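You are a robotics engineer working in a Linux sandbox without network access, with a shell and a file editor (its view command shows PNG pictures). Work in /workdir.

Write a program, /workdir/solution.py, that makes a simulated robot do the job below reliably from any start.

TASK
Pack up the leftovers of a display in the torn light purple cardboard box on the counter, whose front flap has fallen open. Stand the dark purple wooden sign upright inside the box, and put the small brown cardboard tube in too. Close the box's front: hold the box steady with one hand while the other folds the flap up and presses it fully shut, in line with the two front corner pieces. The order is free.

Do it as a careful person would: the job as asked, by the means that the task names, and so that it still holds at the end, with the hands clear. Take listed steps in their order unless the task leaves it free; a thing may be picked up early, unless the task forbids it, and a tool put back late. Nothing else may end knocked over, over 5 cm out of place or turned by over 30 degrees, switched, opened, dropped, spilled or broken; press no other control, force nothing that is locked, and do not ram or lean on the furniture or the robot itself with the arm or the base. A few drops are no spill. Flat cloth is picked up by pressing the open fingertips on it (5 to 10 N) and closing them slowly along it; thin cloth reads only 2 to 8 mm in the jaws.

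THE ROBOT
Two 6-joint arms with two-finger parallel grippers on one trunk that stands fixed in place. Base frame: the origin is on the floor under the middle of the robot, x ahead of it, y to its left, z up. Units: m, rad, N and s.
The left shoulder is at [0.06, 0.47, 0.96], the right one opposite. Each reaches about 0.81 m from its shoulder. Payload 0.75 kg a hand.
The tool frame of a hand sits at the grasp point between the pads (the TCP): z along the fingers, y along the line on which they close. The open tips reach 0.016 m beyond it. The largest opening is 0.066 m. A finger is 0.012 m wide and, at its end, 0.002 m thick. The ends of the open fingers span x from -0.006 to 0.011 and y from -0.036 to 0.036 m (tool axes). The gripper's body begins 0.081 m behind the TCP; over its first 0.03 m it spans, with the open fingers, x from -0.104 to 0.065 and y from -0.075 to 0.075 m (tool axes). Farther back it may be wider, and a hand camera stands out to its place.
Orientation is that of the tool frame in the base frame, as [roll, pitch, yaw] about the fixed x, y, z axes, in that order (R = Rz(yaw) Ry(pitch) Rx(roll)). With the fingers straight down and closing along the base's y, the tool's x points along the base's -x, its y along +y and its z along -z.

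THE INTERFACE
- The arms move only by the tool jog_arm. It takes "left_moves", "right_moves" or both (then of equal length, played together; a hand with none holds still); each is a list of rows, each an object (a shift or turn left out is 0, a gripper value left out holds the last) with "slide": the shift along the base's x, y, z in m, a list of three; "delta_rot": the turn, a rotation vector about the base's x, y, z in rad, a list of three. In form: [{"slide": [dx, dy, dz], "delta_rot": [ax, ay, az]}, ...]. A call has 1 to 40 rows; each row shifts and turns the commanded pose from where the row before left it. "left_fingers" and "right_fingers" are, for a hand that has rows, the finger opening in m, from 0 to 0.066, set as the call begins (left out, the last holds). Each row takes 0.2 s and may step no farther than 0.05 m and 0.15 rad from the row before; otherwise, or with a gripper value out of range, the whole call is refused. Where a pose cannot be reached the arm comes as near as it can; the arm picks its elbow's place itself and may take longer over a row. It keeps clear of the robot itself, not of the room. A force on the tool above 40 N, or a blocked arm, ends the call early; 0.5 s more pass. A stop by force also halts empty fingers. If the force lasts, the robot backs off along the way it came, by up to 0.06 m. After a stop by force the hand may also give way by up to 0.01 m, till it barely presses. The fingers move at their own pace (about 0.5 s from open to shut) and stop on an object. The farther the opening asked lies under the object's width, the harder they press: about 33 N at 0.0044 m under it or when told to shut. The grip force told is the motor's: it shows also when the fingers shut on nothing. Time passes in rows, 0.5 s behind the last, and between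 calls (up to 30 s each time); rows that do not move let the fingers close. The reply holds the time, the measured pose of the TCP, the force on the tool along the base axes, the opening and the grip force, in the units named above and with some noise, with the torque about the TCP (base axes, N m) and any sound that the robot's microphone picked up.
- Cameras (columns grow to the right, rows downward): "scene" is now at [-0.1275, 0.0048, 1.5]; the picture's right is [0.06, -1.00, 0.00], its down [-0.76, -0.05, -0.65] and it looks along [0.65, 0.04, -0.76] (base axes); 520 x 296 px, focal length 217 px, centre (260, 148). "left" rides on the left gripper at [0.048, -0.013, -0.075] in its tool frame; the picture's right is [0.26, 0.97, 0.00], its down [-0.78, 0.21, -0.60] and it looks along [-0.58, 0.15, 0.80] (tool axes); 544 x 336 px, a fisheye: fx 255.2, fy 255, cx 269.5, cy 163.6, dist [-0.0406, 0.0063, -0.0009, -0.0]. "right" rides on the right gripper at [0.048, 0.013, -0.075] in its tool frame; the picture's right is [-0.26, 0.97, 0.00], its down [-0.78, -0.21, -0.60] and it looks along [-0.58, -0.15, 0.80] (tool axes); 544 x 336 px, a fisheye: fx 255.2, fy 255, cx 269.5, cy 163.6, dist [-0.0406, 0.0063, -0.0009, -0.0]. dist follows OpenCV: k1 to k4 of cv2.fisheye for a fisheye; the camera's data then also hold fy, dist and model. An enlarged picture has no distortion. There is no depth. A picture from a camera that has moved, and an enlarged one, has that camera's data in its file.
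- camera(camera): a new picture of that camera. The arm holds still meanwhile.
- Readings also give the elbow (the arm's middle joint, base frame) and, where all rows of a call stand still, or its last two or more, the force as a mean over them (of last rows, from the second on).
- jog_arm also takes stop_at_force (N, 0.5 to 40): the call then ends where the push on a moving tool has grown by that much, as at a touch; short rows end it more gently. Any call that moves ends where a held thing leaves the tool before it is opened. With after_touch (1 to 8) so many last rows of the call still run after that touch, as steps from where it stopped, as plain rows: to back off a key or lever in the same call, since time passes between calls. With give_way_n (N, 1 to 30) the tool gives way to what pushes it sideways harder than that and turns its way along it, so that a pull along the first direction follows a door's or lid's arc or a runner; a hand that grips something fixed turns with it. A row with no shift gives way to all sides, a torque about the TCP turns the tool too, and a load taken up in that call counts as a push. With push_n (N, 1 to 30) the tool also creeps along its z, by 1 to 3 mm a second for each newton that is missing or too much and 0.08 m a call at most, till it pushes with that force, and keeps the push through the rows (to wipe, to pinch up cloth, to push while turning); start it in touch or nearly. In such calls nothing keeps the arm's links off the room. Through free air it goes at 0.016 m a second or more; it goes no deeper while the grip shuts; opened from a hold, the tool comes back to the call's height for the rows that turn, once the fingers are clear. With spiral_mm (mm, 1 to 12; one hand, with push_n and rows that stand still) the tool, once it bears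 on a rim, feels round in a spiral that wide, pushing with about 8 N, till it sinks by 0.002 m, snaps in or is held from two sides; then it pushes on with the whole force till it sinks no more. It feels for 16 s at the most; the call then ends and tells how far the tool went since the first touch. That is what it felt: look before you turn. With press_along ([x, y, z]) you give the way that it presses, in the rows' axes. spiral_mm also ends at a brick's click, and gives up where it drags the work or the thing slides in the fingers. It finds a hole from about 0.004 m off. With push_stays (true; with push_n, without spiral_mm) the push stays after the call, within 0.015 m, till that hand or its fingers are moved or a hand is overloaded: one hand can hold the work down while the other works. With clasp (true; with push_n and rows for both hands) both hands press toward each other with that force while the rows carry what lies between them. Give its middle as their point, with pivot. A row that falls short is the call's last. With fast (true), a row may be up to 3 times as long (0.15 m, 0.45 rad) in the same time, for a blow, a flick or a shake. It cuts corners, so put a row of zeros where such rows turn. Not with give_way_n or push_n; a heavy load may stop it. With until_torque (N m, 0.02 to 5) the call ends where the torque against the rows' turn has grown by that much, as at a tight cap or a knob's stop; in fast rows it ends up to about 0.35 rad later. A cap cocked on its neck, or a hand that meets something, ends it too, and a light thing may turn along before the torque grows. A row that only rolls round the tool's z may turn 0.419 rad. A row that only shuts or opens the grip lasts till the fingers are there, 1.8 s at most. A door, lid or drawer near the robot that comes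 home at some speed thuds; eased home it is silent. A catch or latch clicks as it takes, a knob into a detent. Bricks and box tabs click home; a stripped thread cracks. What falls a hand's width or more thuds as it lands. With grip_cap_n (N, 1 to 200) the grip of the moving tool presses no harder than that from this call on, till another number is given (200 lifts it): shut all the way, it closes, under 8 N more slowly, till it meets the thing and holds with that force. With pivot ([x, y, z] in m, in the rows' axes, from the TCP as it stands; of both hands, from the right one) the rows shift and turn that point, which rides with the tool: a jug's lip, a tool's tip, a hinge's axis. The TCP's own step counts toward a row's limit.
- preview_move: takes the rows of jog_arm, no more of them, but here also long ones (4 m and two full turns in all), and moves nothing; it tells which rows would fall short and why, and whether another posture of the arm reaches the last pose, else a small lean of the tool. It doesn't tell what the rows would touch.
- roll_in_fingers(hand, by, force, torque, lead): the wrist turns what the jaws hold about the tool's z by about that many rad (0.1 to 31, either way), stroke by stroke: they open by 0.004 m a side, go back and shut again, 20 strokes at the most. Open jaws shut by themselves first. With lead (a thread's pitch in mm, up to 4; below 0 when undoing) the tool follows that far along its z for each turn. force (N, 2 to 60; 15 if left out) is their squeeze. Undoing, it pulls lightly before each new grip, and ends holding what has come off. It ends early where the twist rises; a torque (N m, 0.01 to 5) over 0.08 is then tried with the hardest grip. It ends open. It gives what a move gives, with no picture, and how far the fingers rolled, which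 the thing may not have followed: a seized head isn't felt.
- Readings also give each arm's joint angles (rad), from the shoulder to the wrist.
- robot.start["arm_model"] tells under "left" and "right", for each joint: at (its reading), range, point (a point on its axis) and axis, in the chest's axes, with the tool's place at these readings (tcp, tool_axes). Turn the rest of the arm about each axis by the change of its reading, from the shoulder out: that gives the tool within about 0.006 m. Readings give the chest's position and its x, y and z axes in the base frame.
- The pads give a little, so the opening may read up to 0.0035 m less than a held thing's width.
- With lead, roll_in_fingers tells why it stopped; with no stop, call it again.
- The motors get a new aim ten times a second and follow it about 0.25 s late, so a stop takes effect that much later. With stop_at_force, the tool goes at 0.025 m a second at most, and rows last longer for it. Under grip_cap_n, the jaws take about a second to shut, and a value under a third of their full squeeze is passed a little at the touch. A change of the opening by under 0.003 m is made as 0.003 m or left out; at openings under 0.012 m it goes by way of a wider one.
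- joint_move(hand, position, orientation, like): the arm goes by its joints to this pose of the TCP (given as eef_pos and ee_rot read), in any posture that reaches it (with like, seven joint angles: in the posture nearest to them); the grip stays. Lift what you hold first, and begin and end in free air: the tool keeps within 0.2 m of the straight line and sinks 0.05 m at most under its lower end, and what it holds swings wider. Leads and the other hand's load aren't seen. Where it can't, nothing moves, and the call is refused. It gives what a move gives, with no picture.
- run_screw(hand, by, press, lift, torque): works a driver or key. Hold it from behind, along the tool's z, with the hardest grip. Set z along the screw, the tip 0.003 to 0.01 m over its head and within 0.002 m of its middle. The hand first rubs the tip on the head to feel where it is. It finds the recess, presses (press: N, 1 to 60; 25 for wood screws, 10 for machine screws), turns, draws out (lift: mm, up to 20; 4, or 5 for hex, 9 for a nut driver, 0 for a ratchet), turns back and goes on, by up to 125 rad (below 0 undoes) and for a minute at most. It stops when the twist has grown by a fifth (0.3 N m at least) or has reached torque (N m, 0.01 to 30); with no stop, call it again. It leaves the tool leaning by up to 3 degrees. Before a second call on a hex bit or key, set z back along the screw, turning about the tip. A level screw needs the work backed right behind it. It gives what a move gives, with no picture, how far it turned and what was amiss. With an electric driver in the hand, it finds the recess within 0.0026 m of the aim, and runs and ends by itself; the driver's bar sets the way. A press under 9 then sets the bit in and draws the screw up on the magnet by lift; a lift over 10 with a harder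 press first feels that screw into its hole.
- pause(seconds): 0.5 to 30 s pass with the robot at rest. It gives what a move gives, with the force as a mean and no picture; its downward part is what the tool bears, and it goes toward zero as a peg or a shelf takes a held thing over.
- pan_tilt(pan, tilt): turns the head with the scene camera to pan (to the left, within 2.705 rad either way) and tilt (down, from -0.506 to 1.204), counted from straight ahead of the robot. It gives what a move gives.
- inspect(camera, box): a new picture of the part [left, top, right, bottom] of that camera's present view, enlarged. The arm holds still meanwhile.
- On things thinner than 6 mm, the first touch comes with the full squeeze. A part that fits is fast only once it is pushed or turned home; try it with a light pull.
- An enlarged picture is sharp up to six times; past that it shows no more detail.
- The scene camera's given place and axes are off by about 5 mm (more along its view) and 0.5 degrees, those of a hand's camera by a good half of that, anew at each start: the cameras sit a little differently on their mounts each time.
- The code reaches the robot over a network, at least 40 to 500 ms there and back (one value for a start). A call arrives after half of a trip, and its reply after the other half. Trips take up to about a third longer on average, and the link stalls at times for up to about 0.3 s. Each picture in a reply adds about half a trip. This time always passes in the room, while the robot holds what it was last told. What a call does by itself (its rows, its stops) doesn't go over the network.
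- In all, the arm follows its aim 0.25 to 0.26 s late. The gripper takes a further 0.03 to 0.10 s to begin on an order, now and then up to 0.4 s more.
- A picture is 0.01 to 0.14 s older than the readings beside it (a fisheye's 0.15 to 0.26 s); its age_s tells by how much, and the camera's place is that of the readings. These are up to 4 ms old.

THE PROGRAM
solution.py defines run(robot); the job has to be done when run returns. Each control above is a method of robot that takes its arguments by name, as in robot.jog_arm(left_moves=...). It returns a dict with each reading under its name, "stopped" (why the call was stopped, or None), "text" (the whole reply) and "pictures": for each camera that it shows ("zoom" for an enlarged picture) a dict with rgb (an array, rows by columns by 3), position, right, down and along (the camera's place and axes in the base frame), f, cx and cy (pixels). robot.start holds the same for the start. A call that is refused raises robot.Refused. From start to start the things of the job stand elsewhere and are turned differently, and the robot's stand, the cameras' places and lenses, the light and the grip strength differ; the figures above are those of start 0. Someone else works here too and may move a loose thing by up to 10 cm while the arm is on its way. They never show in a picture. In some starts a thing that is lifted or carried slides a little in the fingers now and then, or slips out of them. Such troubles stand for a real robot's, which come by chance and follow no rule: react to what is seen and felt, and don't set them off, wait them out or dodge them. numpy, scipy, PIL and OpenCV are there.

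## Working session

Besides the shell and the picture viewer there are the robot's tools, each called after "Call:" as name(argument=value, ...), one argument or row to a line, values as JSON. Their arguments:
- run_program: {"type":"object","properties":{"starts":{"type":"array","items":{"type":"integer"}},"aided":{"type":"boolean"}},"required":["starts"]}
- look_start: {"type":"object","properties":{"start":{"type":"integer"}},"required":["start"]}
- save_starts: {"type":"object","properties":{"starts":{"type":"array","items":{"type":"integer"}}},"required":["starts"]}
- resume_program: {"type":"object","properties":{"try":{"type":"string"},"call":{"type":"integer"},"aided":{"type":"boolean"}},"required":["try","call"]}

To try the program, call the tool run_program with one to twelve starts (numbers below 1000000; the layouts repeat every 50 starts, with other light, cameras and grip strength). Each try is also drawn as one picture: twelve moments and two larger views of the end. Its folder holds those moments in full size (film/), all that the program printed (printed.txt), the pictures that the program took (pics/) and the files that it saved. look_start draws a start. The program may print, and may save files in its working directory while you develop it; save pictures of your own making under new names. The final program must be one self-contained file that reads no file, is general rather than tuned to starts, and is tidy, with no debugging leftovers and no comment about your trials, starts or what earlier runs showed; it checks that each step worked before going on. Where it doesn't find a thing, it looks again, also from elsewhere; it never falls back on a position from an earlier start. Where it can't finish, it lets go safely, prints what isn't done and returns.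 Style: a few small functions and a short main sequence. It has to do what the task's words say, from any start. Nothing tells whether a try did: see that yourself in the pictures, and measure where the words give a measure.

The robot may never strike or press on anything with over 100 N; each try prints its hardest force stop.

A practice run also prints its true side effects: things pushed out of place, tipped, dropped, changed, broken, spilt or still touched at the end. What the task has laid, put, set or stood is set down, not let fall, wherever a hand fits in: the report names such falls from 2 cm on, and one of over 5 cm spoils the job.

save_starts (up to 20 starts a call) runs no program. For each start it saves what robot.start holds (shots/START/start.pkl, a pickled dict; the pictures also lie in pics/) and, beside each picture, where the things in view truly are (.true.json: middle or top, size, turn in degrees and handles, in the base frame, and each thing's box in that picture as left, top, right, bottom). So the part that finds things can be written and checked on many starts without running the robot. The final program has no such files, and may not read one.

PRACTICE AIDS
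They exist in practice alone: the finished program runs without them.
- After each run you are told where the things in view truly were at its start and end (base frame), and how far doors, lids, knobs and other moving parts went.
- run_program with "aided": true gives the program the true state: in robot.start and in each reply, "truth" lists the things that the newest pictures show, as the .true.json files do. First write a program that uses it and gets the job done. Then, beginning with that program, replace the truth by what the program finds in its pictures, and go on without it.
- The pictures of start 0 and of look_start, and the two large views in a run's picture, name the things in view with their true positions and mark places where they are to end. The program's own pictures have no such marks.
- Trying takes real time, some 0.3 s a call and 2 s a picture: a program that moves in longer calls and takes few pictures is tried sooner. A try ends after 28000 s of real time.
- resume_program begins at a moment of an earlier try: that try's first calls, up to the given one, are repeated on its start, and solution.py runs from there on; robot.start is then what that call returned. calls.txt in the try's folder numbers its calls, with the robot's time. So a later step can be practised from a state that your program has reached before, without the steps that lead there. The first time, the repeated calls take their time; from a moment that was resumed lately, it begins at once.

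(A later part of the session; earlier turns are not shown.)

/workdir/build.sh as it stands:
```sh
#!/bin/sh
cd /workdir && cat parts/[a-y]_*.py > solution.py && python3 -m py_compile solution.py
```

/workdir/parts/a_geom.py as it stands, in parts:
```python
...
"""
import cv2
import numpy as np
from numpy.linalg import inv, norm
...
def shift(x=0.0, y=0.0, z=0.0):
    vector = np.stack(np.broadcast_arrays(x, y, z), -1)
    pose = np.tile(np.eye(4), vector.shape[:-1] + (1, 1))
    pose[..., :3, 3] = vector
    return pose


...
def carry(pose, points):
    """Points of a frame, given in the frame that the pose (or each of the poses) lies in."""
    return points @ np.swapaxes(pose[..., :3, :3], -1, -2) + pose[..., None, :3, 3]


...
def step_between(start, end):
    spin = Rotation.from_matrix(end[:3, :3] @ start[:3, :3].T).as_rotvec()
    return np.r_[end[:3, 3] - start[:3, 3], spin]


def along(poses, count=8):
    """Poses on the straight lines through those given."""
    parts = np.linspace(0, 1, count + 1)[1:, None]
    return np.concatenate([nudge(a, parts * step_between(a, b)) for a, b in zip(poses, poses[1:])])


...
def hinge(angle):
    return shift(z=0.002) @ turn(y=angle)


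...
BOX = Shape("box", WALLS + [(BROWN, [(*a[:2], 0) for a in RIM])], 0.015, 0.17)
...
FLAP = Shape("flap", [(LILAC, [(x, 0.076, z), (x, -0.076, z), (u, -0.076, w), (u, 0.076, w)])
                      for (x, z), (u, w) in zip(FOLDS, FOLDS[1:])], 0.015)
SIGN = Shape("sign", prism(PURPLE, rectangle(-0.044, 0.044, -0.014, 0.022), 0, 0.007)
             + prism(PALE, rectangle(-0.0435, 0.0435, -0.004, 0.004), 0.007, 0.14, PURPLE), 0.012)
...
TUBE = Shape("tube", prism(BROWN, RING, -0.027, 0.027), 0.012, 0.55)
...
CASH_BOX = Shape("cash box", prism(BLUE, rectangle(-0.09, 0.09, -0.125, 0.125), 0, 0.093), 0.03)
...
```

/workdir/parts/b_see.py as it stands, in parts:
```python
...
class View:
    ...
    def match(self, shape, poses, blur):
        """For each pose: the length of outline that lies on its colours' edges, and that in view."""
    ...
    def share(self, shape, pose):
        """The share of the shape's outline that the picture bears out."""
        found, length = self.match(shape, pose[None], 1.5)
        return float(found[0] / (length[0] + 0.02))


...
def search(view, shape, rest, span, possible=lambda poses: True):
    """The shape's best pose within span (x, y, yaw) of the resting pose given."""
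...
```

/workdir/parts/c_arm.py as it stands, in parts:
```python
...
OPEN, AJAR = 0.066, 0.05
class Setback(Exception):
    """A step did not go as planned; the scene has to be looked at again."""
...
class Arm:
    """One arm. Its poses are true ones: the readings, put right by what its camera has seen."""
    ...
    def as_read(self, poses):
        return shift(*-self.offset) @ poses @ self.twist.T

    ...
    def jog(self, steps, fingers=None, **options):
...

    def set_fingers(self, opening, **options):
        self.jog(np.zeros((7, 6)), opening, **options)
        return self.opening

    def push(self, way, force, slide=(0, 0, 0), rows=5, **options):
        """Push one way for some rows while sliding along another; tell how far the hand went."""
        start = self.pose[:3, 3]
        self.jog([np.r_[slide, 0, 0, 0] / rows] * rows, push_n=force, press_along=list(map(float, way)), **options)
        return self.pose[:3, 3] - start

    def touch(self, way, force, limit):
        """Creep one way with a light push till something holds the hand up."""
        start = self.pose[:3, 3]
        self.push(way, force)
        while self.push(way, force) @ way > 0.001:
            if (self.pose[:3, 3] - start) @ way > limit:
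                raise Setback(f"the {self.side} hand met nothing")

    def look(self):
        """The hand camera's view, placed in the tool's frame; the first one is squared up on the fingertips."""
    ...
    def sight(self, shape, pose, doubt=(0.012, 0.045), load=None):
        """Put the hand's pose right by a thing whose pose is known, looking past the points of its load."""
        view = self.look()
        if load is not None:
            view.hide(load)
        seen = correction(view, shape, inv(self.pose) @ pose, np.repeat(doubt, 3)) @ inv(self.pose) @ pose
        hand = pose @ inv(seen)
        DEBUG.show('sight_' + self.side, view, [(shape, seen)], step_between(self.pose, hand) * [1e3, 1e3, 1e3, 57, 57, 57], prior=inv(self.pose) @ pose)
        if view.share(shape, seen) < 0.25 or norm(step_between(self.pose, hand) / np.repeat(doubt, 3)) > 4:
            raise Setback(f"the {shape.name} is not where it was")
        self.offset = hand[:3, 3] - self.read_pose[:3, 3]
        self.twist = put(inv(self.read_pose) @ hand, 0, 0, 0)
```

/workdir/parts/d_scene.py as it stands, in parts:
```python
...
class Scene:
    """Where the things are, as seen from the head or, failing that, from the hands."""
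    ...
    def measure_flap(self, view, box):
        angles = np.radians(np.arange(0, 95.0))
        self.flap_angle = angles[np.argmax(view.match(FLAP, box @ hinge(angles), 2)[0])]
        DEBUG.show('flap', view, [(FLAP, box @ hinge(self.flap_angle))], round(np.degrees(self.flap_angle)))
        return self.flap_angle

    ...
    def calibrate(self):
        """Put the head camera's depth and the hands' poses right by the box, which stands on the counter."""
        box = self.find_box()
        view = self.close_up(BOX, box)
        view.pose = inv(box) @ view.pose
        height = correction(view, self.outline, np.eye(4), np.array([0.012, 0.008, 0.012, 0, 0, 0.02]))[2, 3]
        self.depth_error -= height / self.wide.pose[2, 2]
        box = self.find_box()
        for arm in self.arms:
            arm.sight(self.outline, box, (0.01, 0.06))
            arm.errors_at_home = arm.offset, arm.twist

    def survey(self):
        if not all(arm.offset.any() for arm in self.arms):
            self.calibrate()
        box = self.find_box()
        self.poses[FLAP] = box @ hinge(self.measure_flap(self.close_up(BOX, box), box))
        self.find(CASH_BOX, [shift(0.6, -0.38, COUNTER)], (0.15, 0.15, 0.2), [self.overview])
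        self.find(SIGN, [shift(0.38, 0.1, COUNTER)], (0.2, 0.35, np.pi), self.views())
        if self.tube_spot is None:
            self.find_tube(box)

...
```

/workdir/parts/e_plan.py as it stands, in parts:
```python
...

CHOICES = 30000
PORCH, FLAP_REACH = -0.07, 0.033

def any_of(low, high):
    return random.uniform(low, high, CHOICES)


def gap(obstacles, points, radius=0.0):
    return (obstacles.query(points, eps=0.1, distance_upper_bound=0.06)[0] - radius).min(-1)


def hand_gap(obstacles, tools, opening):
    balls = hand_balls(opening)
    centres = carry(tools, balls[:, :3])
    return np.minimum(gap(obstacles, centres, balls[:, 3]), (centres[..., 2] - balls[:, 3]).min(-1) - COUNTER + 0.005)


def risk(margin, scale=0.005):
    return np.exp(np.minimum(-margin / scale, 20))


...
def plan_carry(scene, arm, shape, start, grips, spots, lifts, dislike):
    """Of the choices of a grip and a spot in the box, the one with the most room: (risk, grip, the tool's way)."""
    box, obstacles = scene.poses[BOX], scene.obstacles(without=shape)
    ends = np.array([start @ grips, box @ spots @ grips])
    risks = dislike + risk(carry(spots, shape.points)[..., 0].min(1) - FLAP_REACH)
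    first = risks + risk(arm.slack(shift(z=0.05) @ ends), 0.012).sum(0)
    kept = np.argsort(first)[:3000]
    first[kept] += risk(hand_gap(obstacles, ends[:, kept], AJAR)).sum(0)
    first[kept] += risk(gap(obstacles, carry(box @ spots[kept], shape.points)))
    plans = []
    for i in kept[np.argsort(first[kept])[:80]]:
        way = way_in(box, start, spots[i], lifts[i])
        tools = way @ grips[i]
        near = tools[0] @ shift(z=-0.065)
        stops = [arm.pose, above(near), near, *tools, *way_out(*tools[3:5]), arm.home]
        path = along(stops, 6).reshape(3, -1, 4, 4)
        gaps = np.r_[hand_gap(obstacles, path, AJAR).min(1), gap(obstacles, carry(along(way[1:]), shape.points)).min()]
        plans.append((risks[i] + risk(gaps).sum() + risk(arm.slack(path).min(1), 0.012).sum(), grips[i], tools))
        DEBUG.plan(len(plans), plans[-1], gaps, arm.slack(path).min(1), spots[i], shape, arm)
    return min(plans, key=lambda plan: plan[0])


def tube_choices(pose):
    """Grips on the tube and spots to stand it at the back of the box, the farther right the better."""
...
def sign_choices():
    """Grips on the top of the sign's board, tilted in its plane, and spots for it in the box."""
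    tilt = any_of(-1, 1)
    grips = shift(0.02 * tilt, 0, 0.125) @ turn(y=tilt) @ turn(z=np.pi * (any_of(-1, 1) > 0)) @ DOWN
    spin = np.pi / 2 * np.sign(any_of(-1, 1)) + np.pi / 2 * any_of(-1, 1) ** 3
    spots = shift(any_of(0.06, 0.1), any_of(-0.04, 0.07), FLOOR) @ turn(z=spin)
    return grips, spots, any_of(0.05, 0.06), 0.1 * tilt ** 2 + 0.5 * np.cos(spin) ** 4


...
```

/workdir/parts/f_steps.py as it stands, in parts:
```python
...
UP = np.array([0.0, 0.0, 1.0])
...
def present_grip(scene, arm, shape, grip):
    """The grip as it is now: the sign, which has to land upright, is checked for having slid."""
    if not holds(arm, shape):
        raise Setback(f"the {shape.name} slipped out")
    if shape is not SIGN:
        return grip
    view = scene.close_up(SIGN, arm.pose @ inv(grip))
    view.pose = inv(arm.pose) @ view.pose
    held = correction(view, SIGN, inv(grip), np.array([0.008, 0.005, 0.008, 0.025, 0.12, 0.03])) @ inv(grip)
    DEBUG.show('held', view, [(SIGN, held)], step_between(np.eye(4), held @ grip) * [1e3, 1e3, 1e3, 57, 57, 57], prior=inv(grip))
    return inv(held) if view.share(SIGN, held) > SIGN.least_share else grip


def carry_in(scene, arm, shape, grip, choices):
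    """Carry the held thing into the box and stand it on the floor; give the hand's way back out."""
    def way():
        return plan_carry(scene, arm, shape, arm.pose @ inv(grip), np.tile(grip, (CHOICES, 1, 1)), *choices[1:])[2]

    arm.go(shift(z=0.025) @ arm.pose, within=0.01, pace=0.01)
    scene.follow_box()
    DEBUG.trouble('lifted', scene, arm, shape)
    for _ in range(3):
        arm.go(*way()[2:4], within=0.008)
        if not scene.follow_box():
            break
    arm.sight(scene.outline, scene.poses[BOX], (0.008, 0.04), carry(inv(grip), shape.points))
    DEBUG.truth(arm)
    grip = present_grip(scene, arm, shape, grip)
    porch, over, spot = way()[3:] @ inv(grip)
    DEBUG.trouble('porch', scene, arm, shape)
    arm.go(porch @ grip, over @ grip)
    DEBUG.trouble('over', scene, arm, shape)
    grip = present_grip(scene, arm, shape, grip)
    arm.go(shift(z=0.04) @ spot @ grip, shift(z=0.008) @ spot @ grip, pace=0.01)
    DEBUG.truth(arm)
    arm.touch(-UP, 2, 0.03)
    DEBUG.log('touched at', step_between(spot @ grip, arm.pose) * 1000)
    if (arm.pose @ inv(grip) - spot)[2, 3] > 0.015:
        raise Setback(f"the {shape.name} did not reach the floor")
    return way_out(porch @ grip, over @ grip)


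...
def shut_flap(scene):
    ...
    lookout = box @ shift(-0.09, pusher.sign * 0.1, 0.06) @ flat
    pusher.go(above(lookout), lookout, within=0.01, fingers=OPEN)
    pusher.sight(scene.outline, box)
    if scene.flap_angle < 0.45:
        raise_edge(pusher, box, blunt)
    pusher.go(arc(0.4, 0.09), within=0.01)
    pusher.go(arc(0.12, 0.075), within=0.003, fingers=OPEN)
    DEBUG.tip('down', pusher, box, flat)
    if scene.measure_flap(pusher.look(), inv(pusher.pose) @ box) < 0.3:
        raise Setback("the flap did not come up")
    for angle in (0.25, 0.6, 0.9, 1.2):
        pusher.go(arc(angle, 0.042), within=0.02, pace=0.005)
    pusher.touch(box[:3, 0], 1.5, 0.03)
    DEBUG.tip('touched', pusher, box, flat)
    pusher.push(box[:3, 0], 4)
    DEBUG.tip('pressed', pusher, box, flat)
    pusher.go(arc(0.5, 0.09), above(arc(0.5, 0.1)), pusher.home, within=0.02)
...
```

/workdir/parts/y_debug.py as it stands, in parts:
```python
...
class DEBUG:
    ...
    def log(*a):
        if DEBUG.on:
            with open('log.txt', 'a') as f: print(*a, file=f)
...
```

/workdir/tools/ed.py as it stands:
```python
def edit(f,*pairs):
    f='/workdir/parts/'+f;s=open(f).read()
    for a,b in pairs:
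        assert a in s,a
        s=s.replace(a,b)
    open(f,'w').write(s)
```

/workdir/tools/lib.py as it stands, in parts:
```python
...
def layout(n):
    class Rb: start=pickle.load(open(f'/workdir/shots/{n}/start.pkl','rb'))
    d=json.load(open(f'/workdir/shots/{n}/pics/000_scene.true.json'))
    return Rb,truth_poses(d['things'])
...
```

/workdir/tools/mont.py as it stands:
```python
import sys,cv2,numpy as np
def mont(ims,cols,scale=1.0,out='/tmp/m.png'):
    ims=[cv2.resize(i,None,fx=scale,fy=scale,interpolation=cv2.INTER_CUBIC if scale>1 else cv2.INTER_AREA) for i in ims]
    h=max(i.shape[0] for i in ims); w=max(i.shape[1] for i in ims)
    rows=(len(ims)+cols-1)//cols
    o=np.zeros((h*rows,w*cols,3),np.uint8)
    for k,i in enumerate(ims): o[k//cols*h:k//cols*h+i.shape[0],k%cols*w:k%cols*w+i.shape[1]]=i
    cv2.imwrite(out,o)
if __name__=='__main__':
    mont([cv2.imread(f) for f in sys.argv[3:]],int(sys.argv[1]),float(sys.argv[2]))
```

View /tmp/m.png

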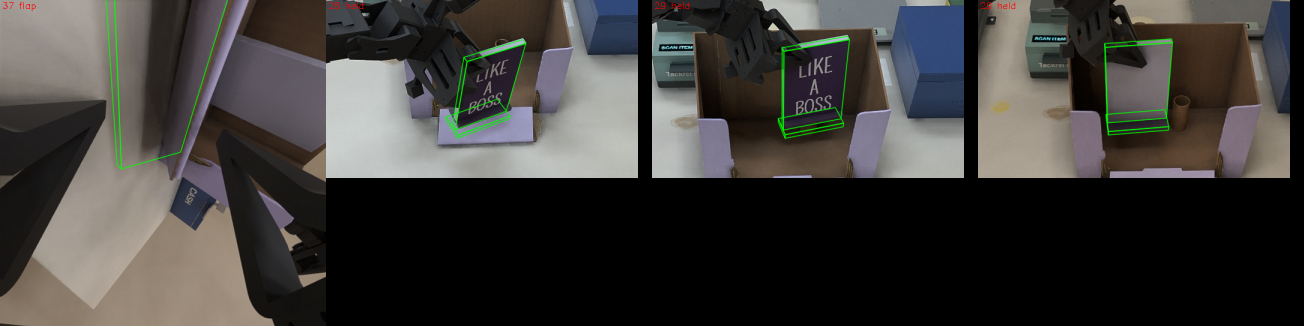

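```bash
cd /workdir && for s in 14 16; do a=$(grep -n "touched at" runs/021_start$s/log.txt | tail -1 | cut -d: -f1); sed -n "$((a-10)),$((a+1))p" runs/021_start$s/log.txt | tr -s ' ' | cut -c1-66; echo; done; cat runs/019*/log.txt runs/021*/log.txt | grep -v "stops so" | python3 -c "
import sys,re,numpy as np
v=[];c=[];cur=np.zeros(3);prev=0
for i,l in enumerate(sys.stdin):
    if 'miss [' in l:
        m=np.array(l.split('[')[1].split(']')[0].split(),float)[:3]; v.append(np.linalg.norm(m))
print(len(v),np.sort(v)[-25:].round())"
```

```text
 miss [-1.7 -0.5 -8. 16.9 16.5 -2.1]
 114.3 l 2 at [468.3 -3.3 142.2] F [3.3, 0.4, 13.4] w 0.0084 22.9
 miss [-0.7 -3. -6.2 1.5 11.3 3.6]
 115.3 l 2 at [469. -3.9 142. ] F [-7.6, 11.8, 11.8] w 0.0084 23.6
 miss [-1.4 -2.4 -6. 3.7 8.8 -2.5]
 116.2 l 2 at [469.3 -6.3 142.6] F [-8.7, 11.4, 12.9] w 0.0084 22.
 miss [-1.7 0. -6.6 10.7 9.6 -3.5]
 117.2 l 2 at [469.4 -6.3 142.2] F [-3.4, 7.2, 18.6] w 0.0084 23.3
 118.8 l 5 at [468.7 -5.2 140.4] F [-9.0, 13.4, 8.9] w 0.0084 23.0
 120.3 l 5 at [468.7 -5.9 140.4] F [-9.4, 11.4, 7.8] w 0.0084 23.6
touched at [ 1.1 0.4 12.4 13.2 8.9 5.8]
 122.5 l 7 at [468.5 -6.1 140.5] F [-6.5, 9.8, 9.5] w 0.0504 0.1

 miss [-6.7 -1.6 -8.8 18.7 21.7 -6.6]
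 239.0 l 2 at [470.5 1.2 156.7] F [19.3, -10.2, 16.5] w 0.0081 32.
 miss [ -5.6 -3.5 -8.3 11.9 15.4 -12.1]
 240.2 l 2 at [466. -0.7 157.2] F [20.3, -9.5, 23.8] w 0.0081 33.2
 miss [-1.1 -1.6 -8.8 12.5 13.1 -5.9]
 241.4 l 2 at [463.5 -0.8 157.3] F [-9.3, 13.7, 16.7] w 0.0081 32.
 miss [ 1.4 -1.5 -8.9 7. 5.8 0.2]
 242.6 l 2 at [465. -2.4 157. ] F [-8.7, 14.2, 20.4] w 0.0081 33.0
 244.4 l 5 at [462.7 -3.3 155.4] F [-8.3, 11.6, 11.2] w 0.0081 32.
 246.3 l 5 at [461.6 -4.1 154.7] F [-10.1, 13.1, 8.2] w 0.0081 33.
touched at [-3.3 -1.8 14.3 21.4 32.1 -3.2]
 248.9 l 7 at [457.9 -6.7 150.7] F [-11.4, 10.6, 6.2] w 0.0501 0.1

1279 [27. 27. 27. 27. 28. 28. 29. 29. 29. 30. 30. 30. 30. 30. 31. 31. 31. 31.
 33. 34. 35. 35. 37. 39. 42.]
```

```bash
cd /workdir && cat > tools/heights.py <<'E'
import sys,glob,re
import numpy as np
for kind in ('sign','tube'):
  o=[]
  for a in sys.argv[1:]:
    for f in sorted(glob.glob(f'/workdir/runs/{a}*/log.txt')):
      step=None
      for l in open(f):
        if l.startswith('STEP'): step=re.search('tube|sign|flap',l)[0]; zp=None; cz=0
        if step!=kind: continue
        m=re.match(r' *[\d.]+ [lr] (\d+) at \[(.*?)\]',l)
        if m:
            z=float(m[2].split()[2])
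            if m[1]=='7' and zp is None and float(l.split(' w ')[1].split()[0])<.03: zp=z
        m=re.match(r"PIC \d+ sight_\w+ \[\('box.*\] \[(.*)\]",l)
        if m: cz=float(m[1].split()[2])
        if l.startswith('PLAN'): gap=l.split('[')[1].split(']')[0].split()[2]
        if l.startswith('touched'): o.append((round(z-zp-cz-4),round(z-zp-4),round(float(re.findall(r'-?[\d.]+',l)[2])),int(gap)))
  o=np.array(o); print(kind)
  for n,r in zip(('raw','sighted','final','gap'),o.T): print(' ',n,*r,'| %.1f +- %.1f'%(r.mean(),r.std()))
E
python3 tools/heights.py 018 019 020 021
```

```text
sign
  raw 2 1 1 1 7 7 20 1 -1 1 0 4 5 5 0 21 9 -3 13 18 17 2 33 11 4 4 6 -7 -5 -6 | 5.7 +- 8.8
  sighted 8 0 -4 0 11 6 19 -5 -2 -4 1 -3 15 2 -6 22 16 -4 12 28 24 6 32 6 6 -1 6 -5 1 -3 | 6.1 +- 10.4
  final -1 -3 1 -5 6 0 6 1 3 -1 1 0 -1 2 -6 0 2 3 12 4 14 -2 0 1 2 -6 2 0 4 0 | 1.3 +- 4.3
  gap 18 32 25 10 9 24 23 17 25 28 11 17 27 11 20 33 31 29 11 37 9 15 28 21 15 29 18 12 13 23 | 20.7 +- 8.0
tube
  raw 1 0 -1 2 -1 -4 -2 -1 -5 0 -1 -2 6 0 1 -3 3 30 -1 1 0 2 10 2 6 -1 2 0 1 -1 | 1.5 +- 6.1
  sighted 5 1 2 4 2 5 -6 1 2 3 3 2 6 2 2 -2 3 27 3 3 5 -1 5 1 9 0 0 4 1 -1 | 3.0 +- 5.2
  final 4 1 0 3 1 4 -7 2 2 3 1 1 8 2 1 -3 1 3 4 3 5 0 6 -1 8 -2 0 2 -1 -2 | 1.6 +- 3.1
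  gap 11 11 9 11 10 10 10 11 11 11 10 14 13 16 12 14 12 10 16 11 13 10 17 16 13 12 14 17 14 11 | 12.3 +- 2.3
```

```bash
cd /workdir && for s in 021_start21 019_start1 020_start12 021_start15; do grep -A60 "STEP.*sign" runs/$s/log.txt | grep "held\|sight_.*box\|PLAN" | tail -5 | tr -s ' ' | sed "s/[(),']//g" | cut -c1-70 | tail -4; done; python3 tools/mont.py 4 0.62 $(for s in 021_start21 019_start1 020_start12 021_start15; do ls runs/$s/dbg_*held.png | tail -1; done)
```

```text
PIC 27 sight_left [box 0.89 0.11] [ 0.4 2.1 -5.3 2.7 1.8 1. ]
PIC 28 held [sign 0.75 0.5] [ 2.1 1.9 7.3 -0.7 2. 1.5]
PLAN sign left 0.94 [99 19 21 3] [45 17 26] [ 88 -31] 54
PIC 29 held [sign 0.81 0.59] [-1.7 -5.5 -1.3 1.3 -0.6 0.1]
PIC 26 sight_right [box 0.58 0.03] [ 5.3 1.5 -0.9 -0.3 -0. 0. ]
PIC 27 held [sign 0.59 0.55] [ 7. -1.5 -4.8 0.9 2.8 -1.3]
PLAN sign right 0.12 [99 20 23 19] [52 43 61] [89 29] 52
PIC 28 held [sign 0.81 0.57] [ 8.4 -0.1 6.8 0.6 1.7 0.3]
PIC 39 sight_right [box 0.46 0.19] [-4.2 -0.6 -0.4 -1.1 0.4 1.2]
PIC 40 held [sign 0.74 0.55] [-6. -9.9 -7.3 0.2 -1.5 0.6]
PLAN sign right 0.05 [99 21 29 22] [78 75 76] [94 25] 37
PIC 41 held [sign 0.8 0.57] [-0.3 -1.9 4.1 -0.4 -1. 0.5]
PIC 27 sight_left [box 0.52 0.29] [-0.4 0.7 9.6 -1.7 3.6 -1.1]
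PIC 28 held [sign 0.67 0.7] [ 22.4 2.1 15.3 0.3 -11.9 1.3]
PLAN sign left 1.22 [99 28 37 4] [74 20 5] [70 67] 20
PIC 29 held [sign 0.69 0.72] [-1.8 -1.6 1.3 -0.4 -0.7 -0.1]
```

View /tmp/m.png

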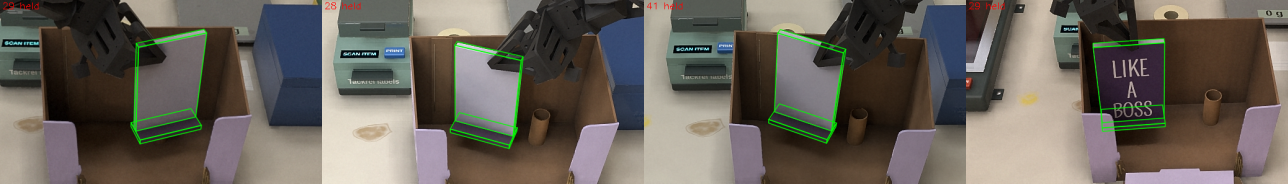

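```bash
cd /workdir && grep -A70 "STEP.*sign" runs/021_start21/log.txt | grep -B1 " l 7 at\|touched" | grep -v '^--' | tr -s ' ' | cut -c1-75; cat > tools/plans.py <<'E'
exec(open('/workdir/tools/lib.py').read())
from multiprocessing import Pool
def one(n):
    Rb,t=layout(n)
    Rb.pan_tilt=lambda **k:0
    arms=Arm(Rb,'left'),Arm(Rb,'right')
    for a in arms:
        a.reading=dict(a.reading); a.reading[a.side+'_eef_pos']=a.home[:3,3]; a.reading[a.side+'_ee_rot']=Rotation.from_matrix(a.home[:3,:3]).as_euler('xyz')
    sc=Scene(Rb,arms); box=t['box']
    sc.poses={BOX:box,FLAP:box@hinge(0),SIGN:t['sign'],TUBE:t['tube']}
    if 'cash' in t: sc.poses[CASH_BOX]=t['cash']
    out=[]
    for shape in TUBE,SIGN:
        st=sc.poses[shape]; ch=tube_choices(st) if shape is TUBE else sign_choices()
        r=[]
        for a in arms:
            p=plan_carry(sc,a,shape,st,*ch); r.append((p[0],a.side[0],DEBUG.best,p))
        b=min(r,key=lambda x:x[0]); p=b[3]; sc.poses[shape]=p[2][-1]@inv(p[1])
        out.append((b[1],)+b[2]+(round((inv(box)@p[2][-1])[1,0],1),))
    return n,out
if __name__=='__main__':
    ns=[n for n in range(40) if glob.glob(f'/workdir/shots/{n}/start.pkl')]
    R=Pool(4).map(one,ns)
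    for k in 0,1:
        for n,o in sorted(R,key=lambda r:-r[1][k][1])[:(3,9)[k]]: print(k,n,*o[k])
        print('min gaps',np.min([o[k][2] for n,o in R],0),'slack',np.min([o[k][3] for n,o in R],0))
E
time python3 tools/plans.py; rm -f cwd.txt
```

```text
 miss [-1.5 -1. 1.4 -2.3 0.3 3.3]
 105.7 l 7 at [322.3 265.1 123.4] F [-0.1, -0.3, 5.6] w 0.0081 32.7
 131.4 l 5 at [493.8 -48.5 133.3] F [8.1, -7.1, 6.0] w 0.0081 33.1
touched at [ 1.3 -0.3 0.6 -4.3 0.6 3.3]
 133.8 l 7 at [493.9 -48.4 133.2] F [0.6, -0.6, 3.0] w 0.05 0.1
0 18 r 0.85 [18  9 13 24] [48 35 26] [110 -26] 41 -0.0
0 38 r 0.79 [14 10 12 19] [44 23 25] [115 -45] 34 0.3
0 31 r 0.75 [29 11 15 24] [45 49 40] [110 -24] 49 -0.0
min gaps [14  9 11 18] slack [40 23 22]
1 28 l 3.03 [99  3  8 14] [38 12  7] [73 34] 51 -0.4
1 13 l 1.42 [99 17 24 13] [14 21 23] [88 44] 45 -0.1
1 0 l 1.08 [99 10 16 12] [21 23 10] [66 43] 36 -0.8
1 6 l 1.07 [99  5 10 17] [102  26  13] [67 32] 42 0.7
1 38 l 1.03 [11  5 10 15] [106  34  21] [68 36] 42 0.7
1 29 l 1.02 [99  4 12 19] [52 29 16] [71 32] 41 0.7
1 19 l 0.89 [99  7 11 18] [47 27 14] [72 36] 38 0.8
1 21 l 0.87 [99  6 12 10] [58 33 20] [66 43] 43 -0.7
1 14 l 0.83 [99  8 17 15] [46 30 17] [69  9] 46 -0.7
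min gaps [11  3  8 10] slack [14 12  7]
real	2m20.546s
user	3m38.593s
sys	0m13.245s
```

```bash
cd /workdir && ls runs/021_start14/film | tr '\n' ' '; grep "held" runs/021_start20/log.txt runs/019_start8/log.txt | tr -s ' ' | cut -c26-100; grep -A60 "STEP.*sign" runs/021_start14/log.txt | grep "PLAN\|sight_.*box" | tail -2 | tr -s ' '; grep -n "^ *[0-9]*[.:] .* 11[2-9]\.\|^ *[0-9]*[.:] .* 12[0-3]\." runs/021_start14/calls.txt | head -3 | cut -c1-100; sed -n 80,82p runs/021_start14/calls.txt | cut -c1-100
```

```text
00_0s.png 01_11s.png 02_28s.png 03_43s.png 04_61s.png 05_83s.png 06_102s.png 07_122s.png 08_144s.png 09_161s.png 10_191s.png 11_223s.png PIC 28 held [('sign', 0.5, 0.59)] [24.2 -6.3 19.3 0.2 3.9 1.6]
PIC 29 held [('sign', 0.49, 0.78)] [ 1.2 3.4 3.3 0.9 2.7 -2. ]
IC 27 held [('sign', 0.54, 0.73)] [15.2 -1.8 14.9 -1.8 -2.1 -1.8]
IC 28 held [('sign', 0.64, 0.89)] [ 0.9 0.8 1.4 -0.7 0. -0.5]
PIC 27 sight_left [('box', 0.44, 0.14)] [ 0.2 3.4 -1.5 1.1 1.3 1. ]
PLAN sign left 0.99 [99 5 11 18] [87 25 13] [74 34] 42
80 101.8 s jog_arm
81 101.8 s inspect
82 102.2 s inspect
```

```bash
cd /workdir && python3 -c "
from PIL import Image
im=Image.open('runs/021_start14/film/07_122s.png'); print(im.size)"; python3 tools/mont.py 1 1 runs/021_start14/film/07_122s.png
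```

```text
(640, 400)
```

View /tmp/m.png

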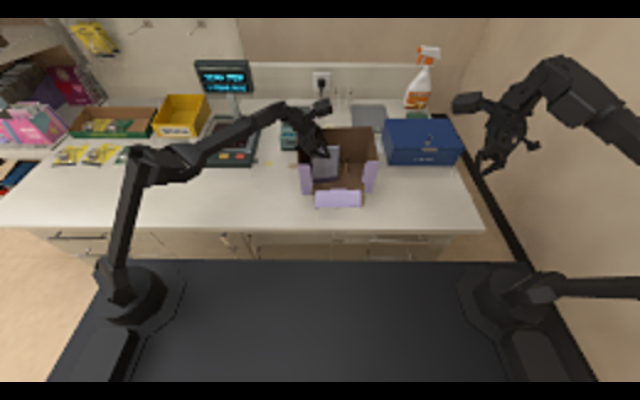

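```bash
cd /workdir && python3 tools/mont.py 4 0.6 runs/021_start20/dbg_027_*.png runs/021_start20/dbg_029_held.png runs/019_start8/dbg_026_*.png runs/021_start14/dbg_027_*.png
```

```text
(no output)
```

View /tmp/m.png

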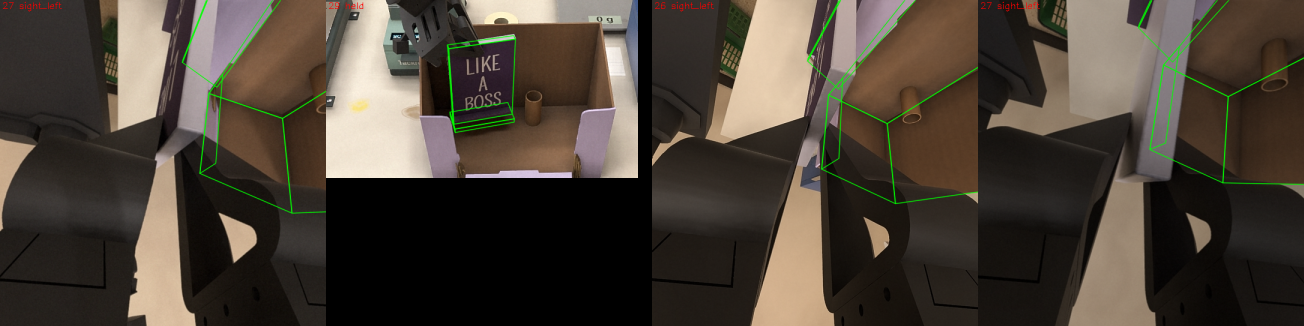

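```bash
cd /workdir && cat runs/019*/log.txt runs/021*/log.txt | python3 -c "
import sys,re,numpy as np
L=sys.stdin.read().split('\n');o=[];cur=np.zeros(3);mx=0
for i,l in enumerate(L):
    if 'miss [' in l:
        m=np.array(l.split('[')[1].split(']')[0].split(),float)[:3]
        if re.match(r' *[\d.]+ [lr] 2 ',L[i+1]) and 'miss [' in L[i+2]: cur=cur+m; mx=max(mx,np.linalg.norm(cur))
        else:
            z=L[i-1].split('[')[1].split(']')[0].split()[2]
            o.append((round(mx),round(float(z)))); cur=np.zeros(3); mx=0
print(sorted(o)[-12:], sorted(x for x in o if x[1]<240)[-12:])"
python3 - <<'E'
import sys; sys.path.insert(0,'/workdir/tools')
from ed import edit
edit('a_geom.py',('import cv2\n','from contextlib import suppress\n\nimport cv2\n'))
s=open('/workdir/parts/c_arm.py').read()
i=s.index("    def go(");j=s.index("    def set_fingers")
s=s[:i]+'''    def move(self, step, pace, fingers=None):
        count = min(int(max(norm(step[:3]), norm(step[3:]) / 5) / pace) + 1, 40)
        self.jog([step / count] * count + [np.zeros(6)] * (count == 1), fingers)

    def go(self, *goals, within=0.004, pace=0.02, fingers=None):
        """Go through the goals in straight lines, then make up for what the soft joints fell short by."""
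        for start, goal in zip((self.pose,) + goals, goals):
            self.trail.append(self.as_read(start))
            self.move(step_between(start, goal), pace, fingers)
        extra = np.zeros(6)
        for _ in range(5):
            miss = step_between(self.pose, goals[-1])
            DEBUG.log('   miss', miss * 1000)
            if max(norm(miss[:3]), norm(miss[3:]) / 10) < within or norm((extra + miss)[:3]) > 0.03 + 2 * within:
                break
            extra += miss
            self.move(miss, pace)
        if norm(step_between(self.pose, goals[-1])[:3]) > 0.006 + within:
            self.move(-extra, pace)
            raise Setback(f"the {self.side} hand did not get there")

'''+s[j:]
open('/workdir/parts/c_arm.py','w').write(s)
edit('c_arm.py',
('slide=(0, 0, 0), rows=5,','slide=(0, 0, 0), rows=9,'),
('view.share(shape, seen) < 0.25 or norm(step_between(self.pose, hand) / np.repeat(doubt, 3)) > 4:','view.share(shape, seen) < 0.8 * shape.least_share or norm(step_between(self.pose, hand) / doubt) > 4:'),
('''        view = self.look()
        if load''','''        view, doubt = self.look(), np.repeat(doubt, 3)
        if load'''),
('inv(self.pose) @ pose, np.repeat(doubt, 3)) @','inv(self.pose) @ pose, doubt) @'))
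edit('d_scene.py',
('''            arm.sight(self.outline, box, (0.01, 0.06))
''','''            with suppress(Setback):
                arm.sight(self.outline, box, (0.01, 0.06))
'''),
('''        if not all(arm.offset.any() for arm in self.arms):
''','''        if not self.depth_error:
'''))
edit('e_plan.py',
('''    risks = dislike + risk(carry(spots, shape.points)[..., 0].min(1) - FLAP_REACH)
''','''    risks = dislike + risk(carry(spots, shape.points)[..., 0].min(1) - FLAP_REACH - 0.003)
'''),
('''carry(box @ spots[kept], shape.points)))''','''carry(box @ spots[kept], shape.points), SPARE))'''),
('''        gaps = np.r_[hand_gap(obstacles, path, AJAR).min(1), gap(obstacles, carry(along(way[1:]), shape.points)).min()]
''','''        load = carry(along(way[1:]), shape.points)
        gaps = np.r_[hand_gap(obstacles, path, AJAR).min(1), gap(obstacles, load, SPARE).min()]
'''),
('PORCH, FLAP_REACH = -0.07, 0.033','PORCH, FLAP_REACH, SPARE = -0.07, 0.033, 0.008'),
('''    tilt = any_of(-1, 1)
    grips = shift(0.02 * tilt, 0, 0.125)''','''    tilt, height = any_of(-1, 1), any_of(0.105, 0.127)
    grips = shift(0.02 * tilt, 0, height)'''),
('0.1 * tilt ** 2 + 0.5 * np.cos(spin) ** 4','0.1 * tilt ** 2 + 0.5 * np.cos(spin) ** 4 + 20 * (height - 0.105)'),
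('CHOICES = 30000','CHOICES = 50000'))
edit('f_steps.py',
('''    arm.sight(scene.outline, scene.poses[BOX], (0.008, 0.04), carry(inv(grip), shape.points))
''','''    with suppress(Setback):
        arm.sight(scene.outline, scene.poses[BOX], (0.008, 0.04), carry(inv(grip), shape.points))
'''),
('''    arm.go(shift(z=0.04) @ spot @ grip, shift(z=0.008) @ spot @ grip, pace=0.01)
''','''    arm.go(shift(z=-0.01) @ over @ grip, pace=0.01)
'''),
('arm.touch(-UP, 2, 0.03)','arm.touch(-UP, 2, 0.1)'),
('- spot)[2, 3] > 0.015','- spot)[2, 3] > 0.02'),
('''    if scene.measure_flap(pusher.look(), inv(pusher.pose) @ box) < 0.3:''','''    if scene.flap_angle < 0.3 and scene.measure_flap(pusher.look(), inv(pusher.pose) @ box) < 0.3:'''),
('np.array([0.008, 0.005, 0.008, 0.025, 0.12, 0.03])','np.array([0.011, 0.005, 0.011, 0.03, 0.12, 0.035])'))
E
./build.sh; nproc; python3 tools/plans.py; rm -f cwd.txt
```

```text
[(31, 276), (31, 277), (32, 148), (33, 144), (33, 202), (34, 138), (35, 140), (36, 208), (37, 143), (40, 157), (42, 181), (42, 225)] [(31, 137), (31, 139), (32, 148), (33, 144), (33, 202), (34, 138), (35, 140), (36, 208), (37, 143), (40, 157), (42, 181), (42, 225)]
2
0 18 r 0.93 [13  9 10 12] [54 36 27] [114 -42] 49 0.1
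0 38 r 0.83 [17  9  9 14] [36 26 36] [112 -39] 33 0.1
0 31 r 0.82 [29 11 16 14] [51 37 27] [112 -25] 44 -0.0
min gaps [13  9  9 12] slack [36 26 22]
1 28 l 3.13 [96  0  3  8] [34 29 22] [84 35] 56 -0.4
1 13 l 2.1 [99 13 26  4] [13 23 23] [89 35] 45 -0.1
1 38 l 1.82 [11  9 14  9] [111  17   9] [ 66 -26] 51 0.6
1 6 l 1.55 [97  8 11  5] [97 22 11] [ 69 -17] 48 0.7
1 14 l 1.54 [99 10 21 11] [48 21  9] [68 15] 45 -0.7
1 29 l 1.5 [99  3  8 13] [33 34 22] [80 32] 44 0.7
1 19 l 1.46 [99  8 15  8] [37 28 16] [61 35] 40 0.8
1 0 l 1.43 [99  9 18 14] [29 20  7] [66 27] 34 -0.8
1 30 l 1.42 [99  7 11  3] [54 34 20] [85 45] 35 0.8
min gaps [8 0 3 3] slack [13 12  7]
```

```bash
cd /workdir && sed -i 's/> 0.03 + 2 \* within/> 0.04 + 2 * within/' parts/c_arm.py && cat > final.sh <<'E'
#!/bin/sh
cd /workdir && cat parts/[a-f]_*.py | grep -v 'DEBUG\.' > solution.py && python3 -c "import solution" && wc -l solution.py
E
chmod +x final.sh; ./build.sh && python3 -c "import solution"; rm -f cwd.txt
```

```text
(no output)
```

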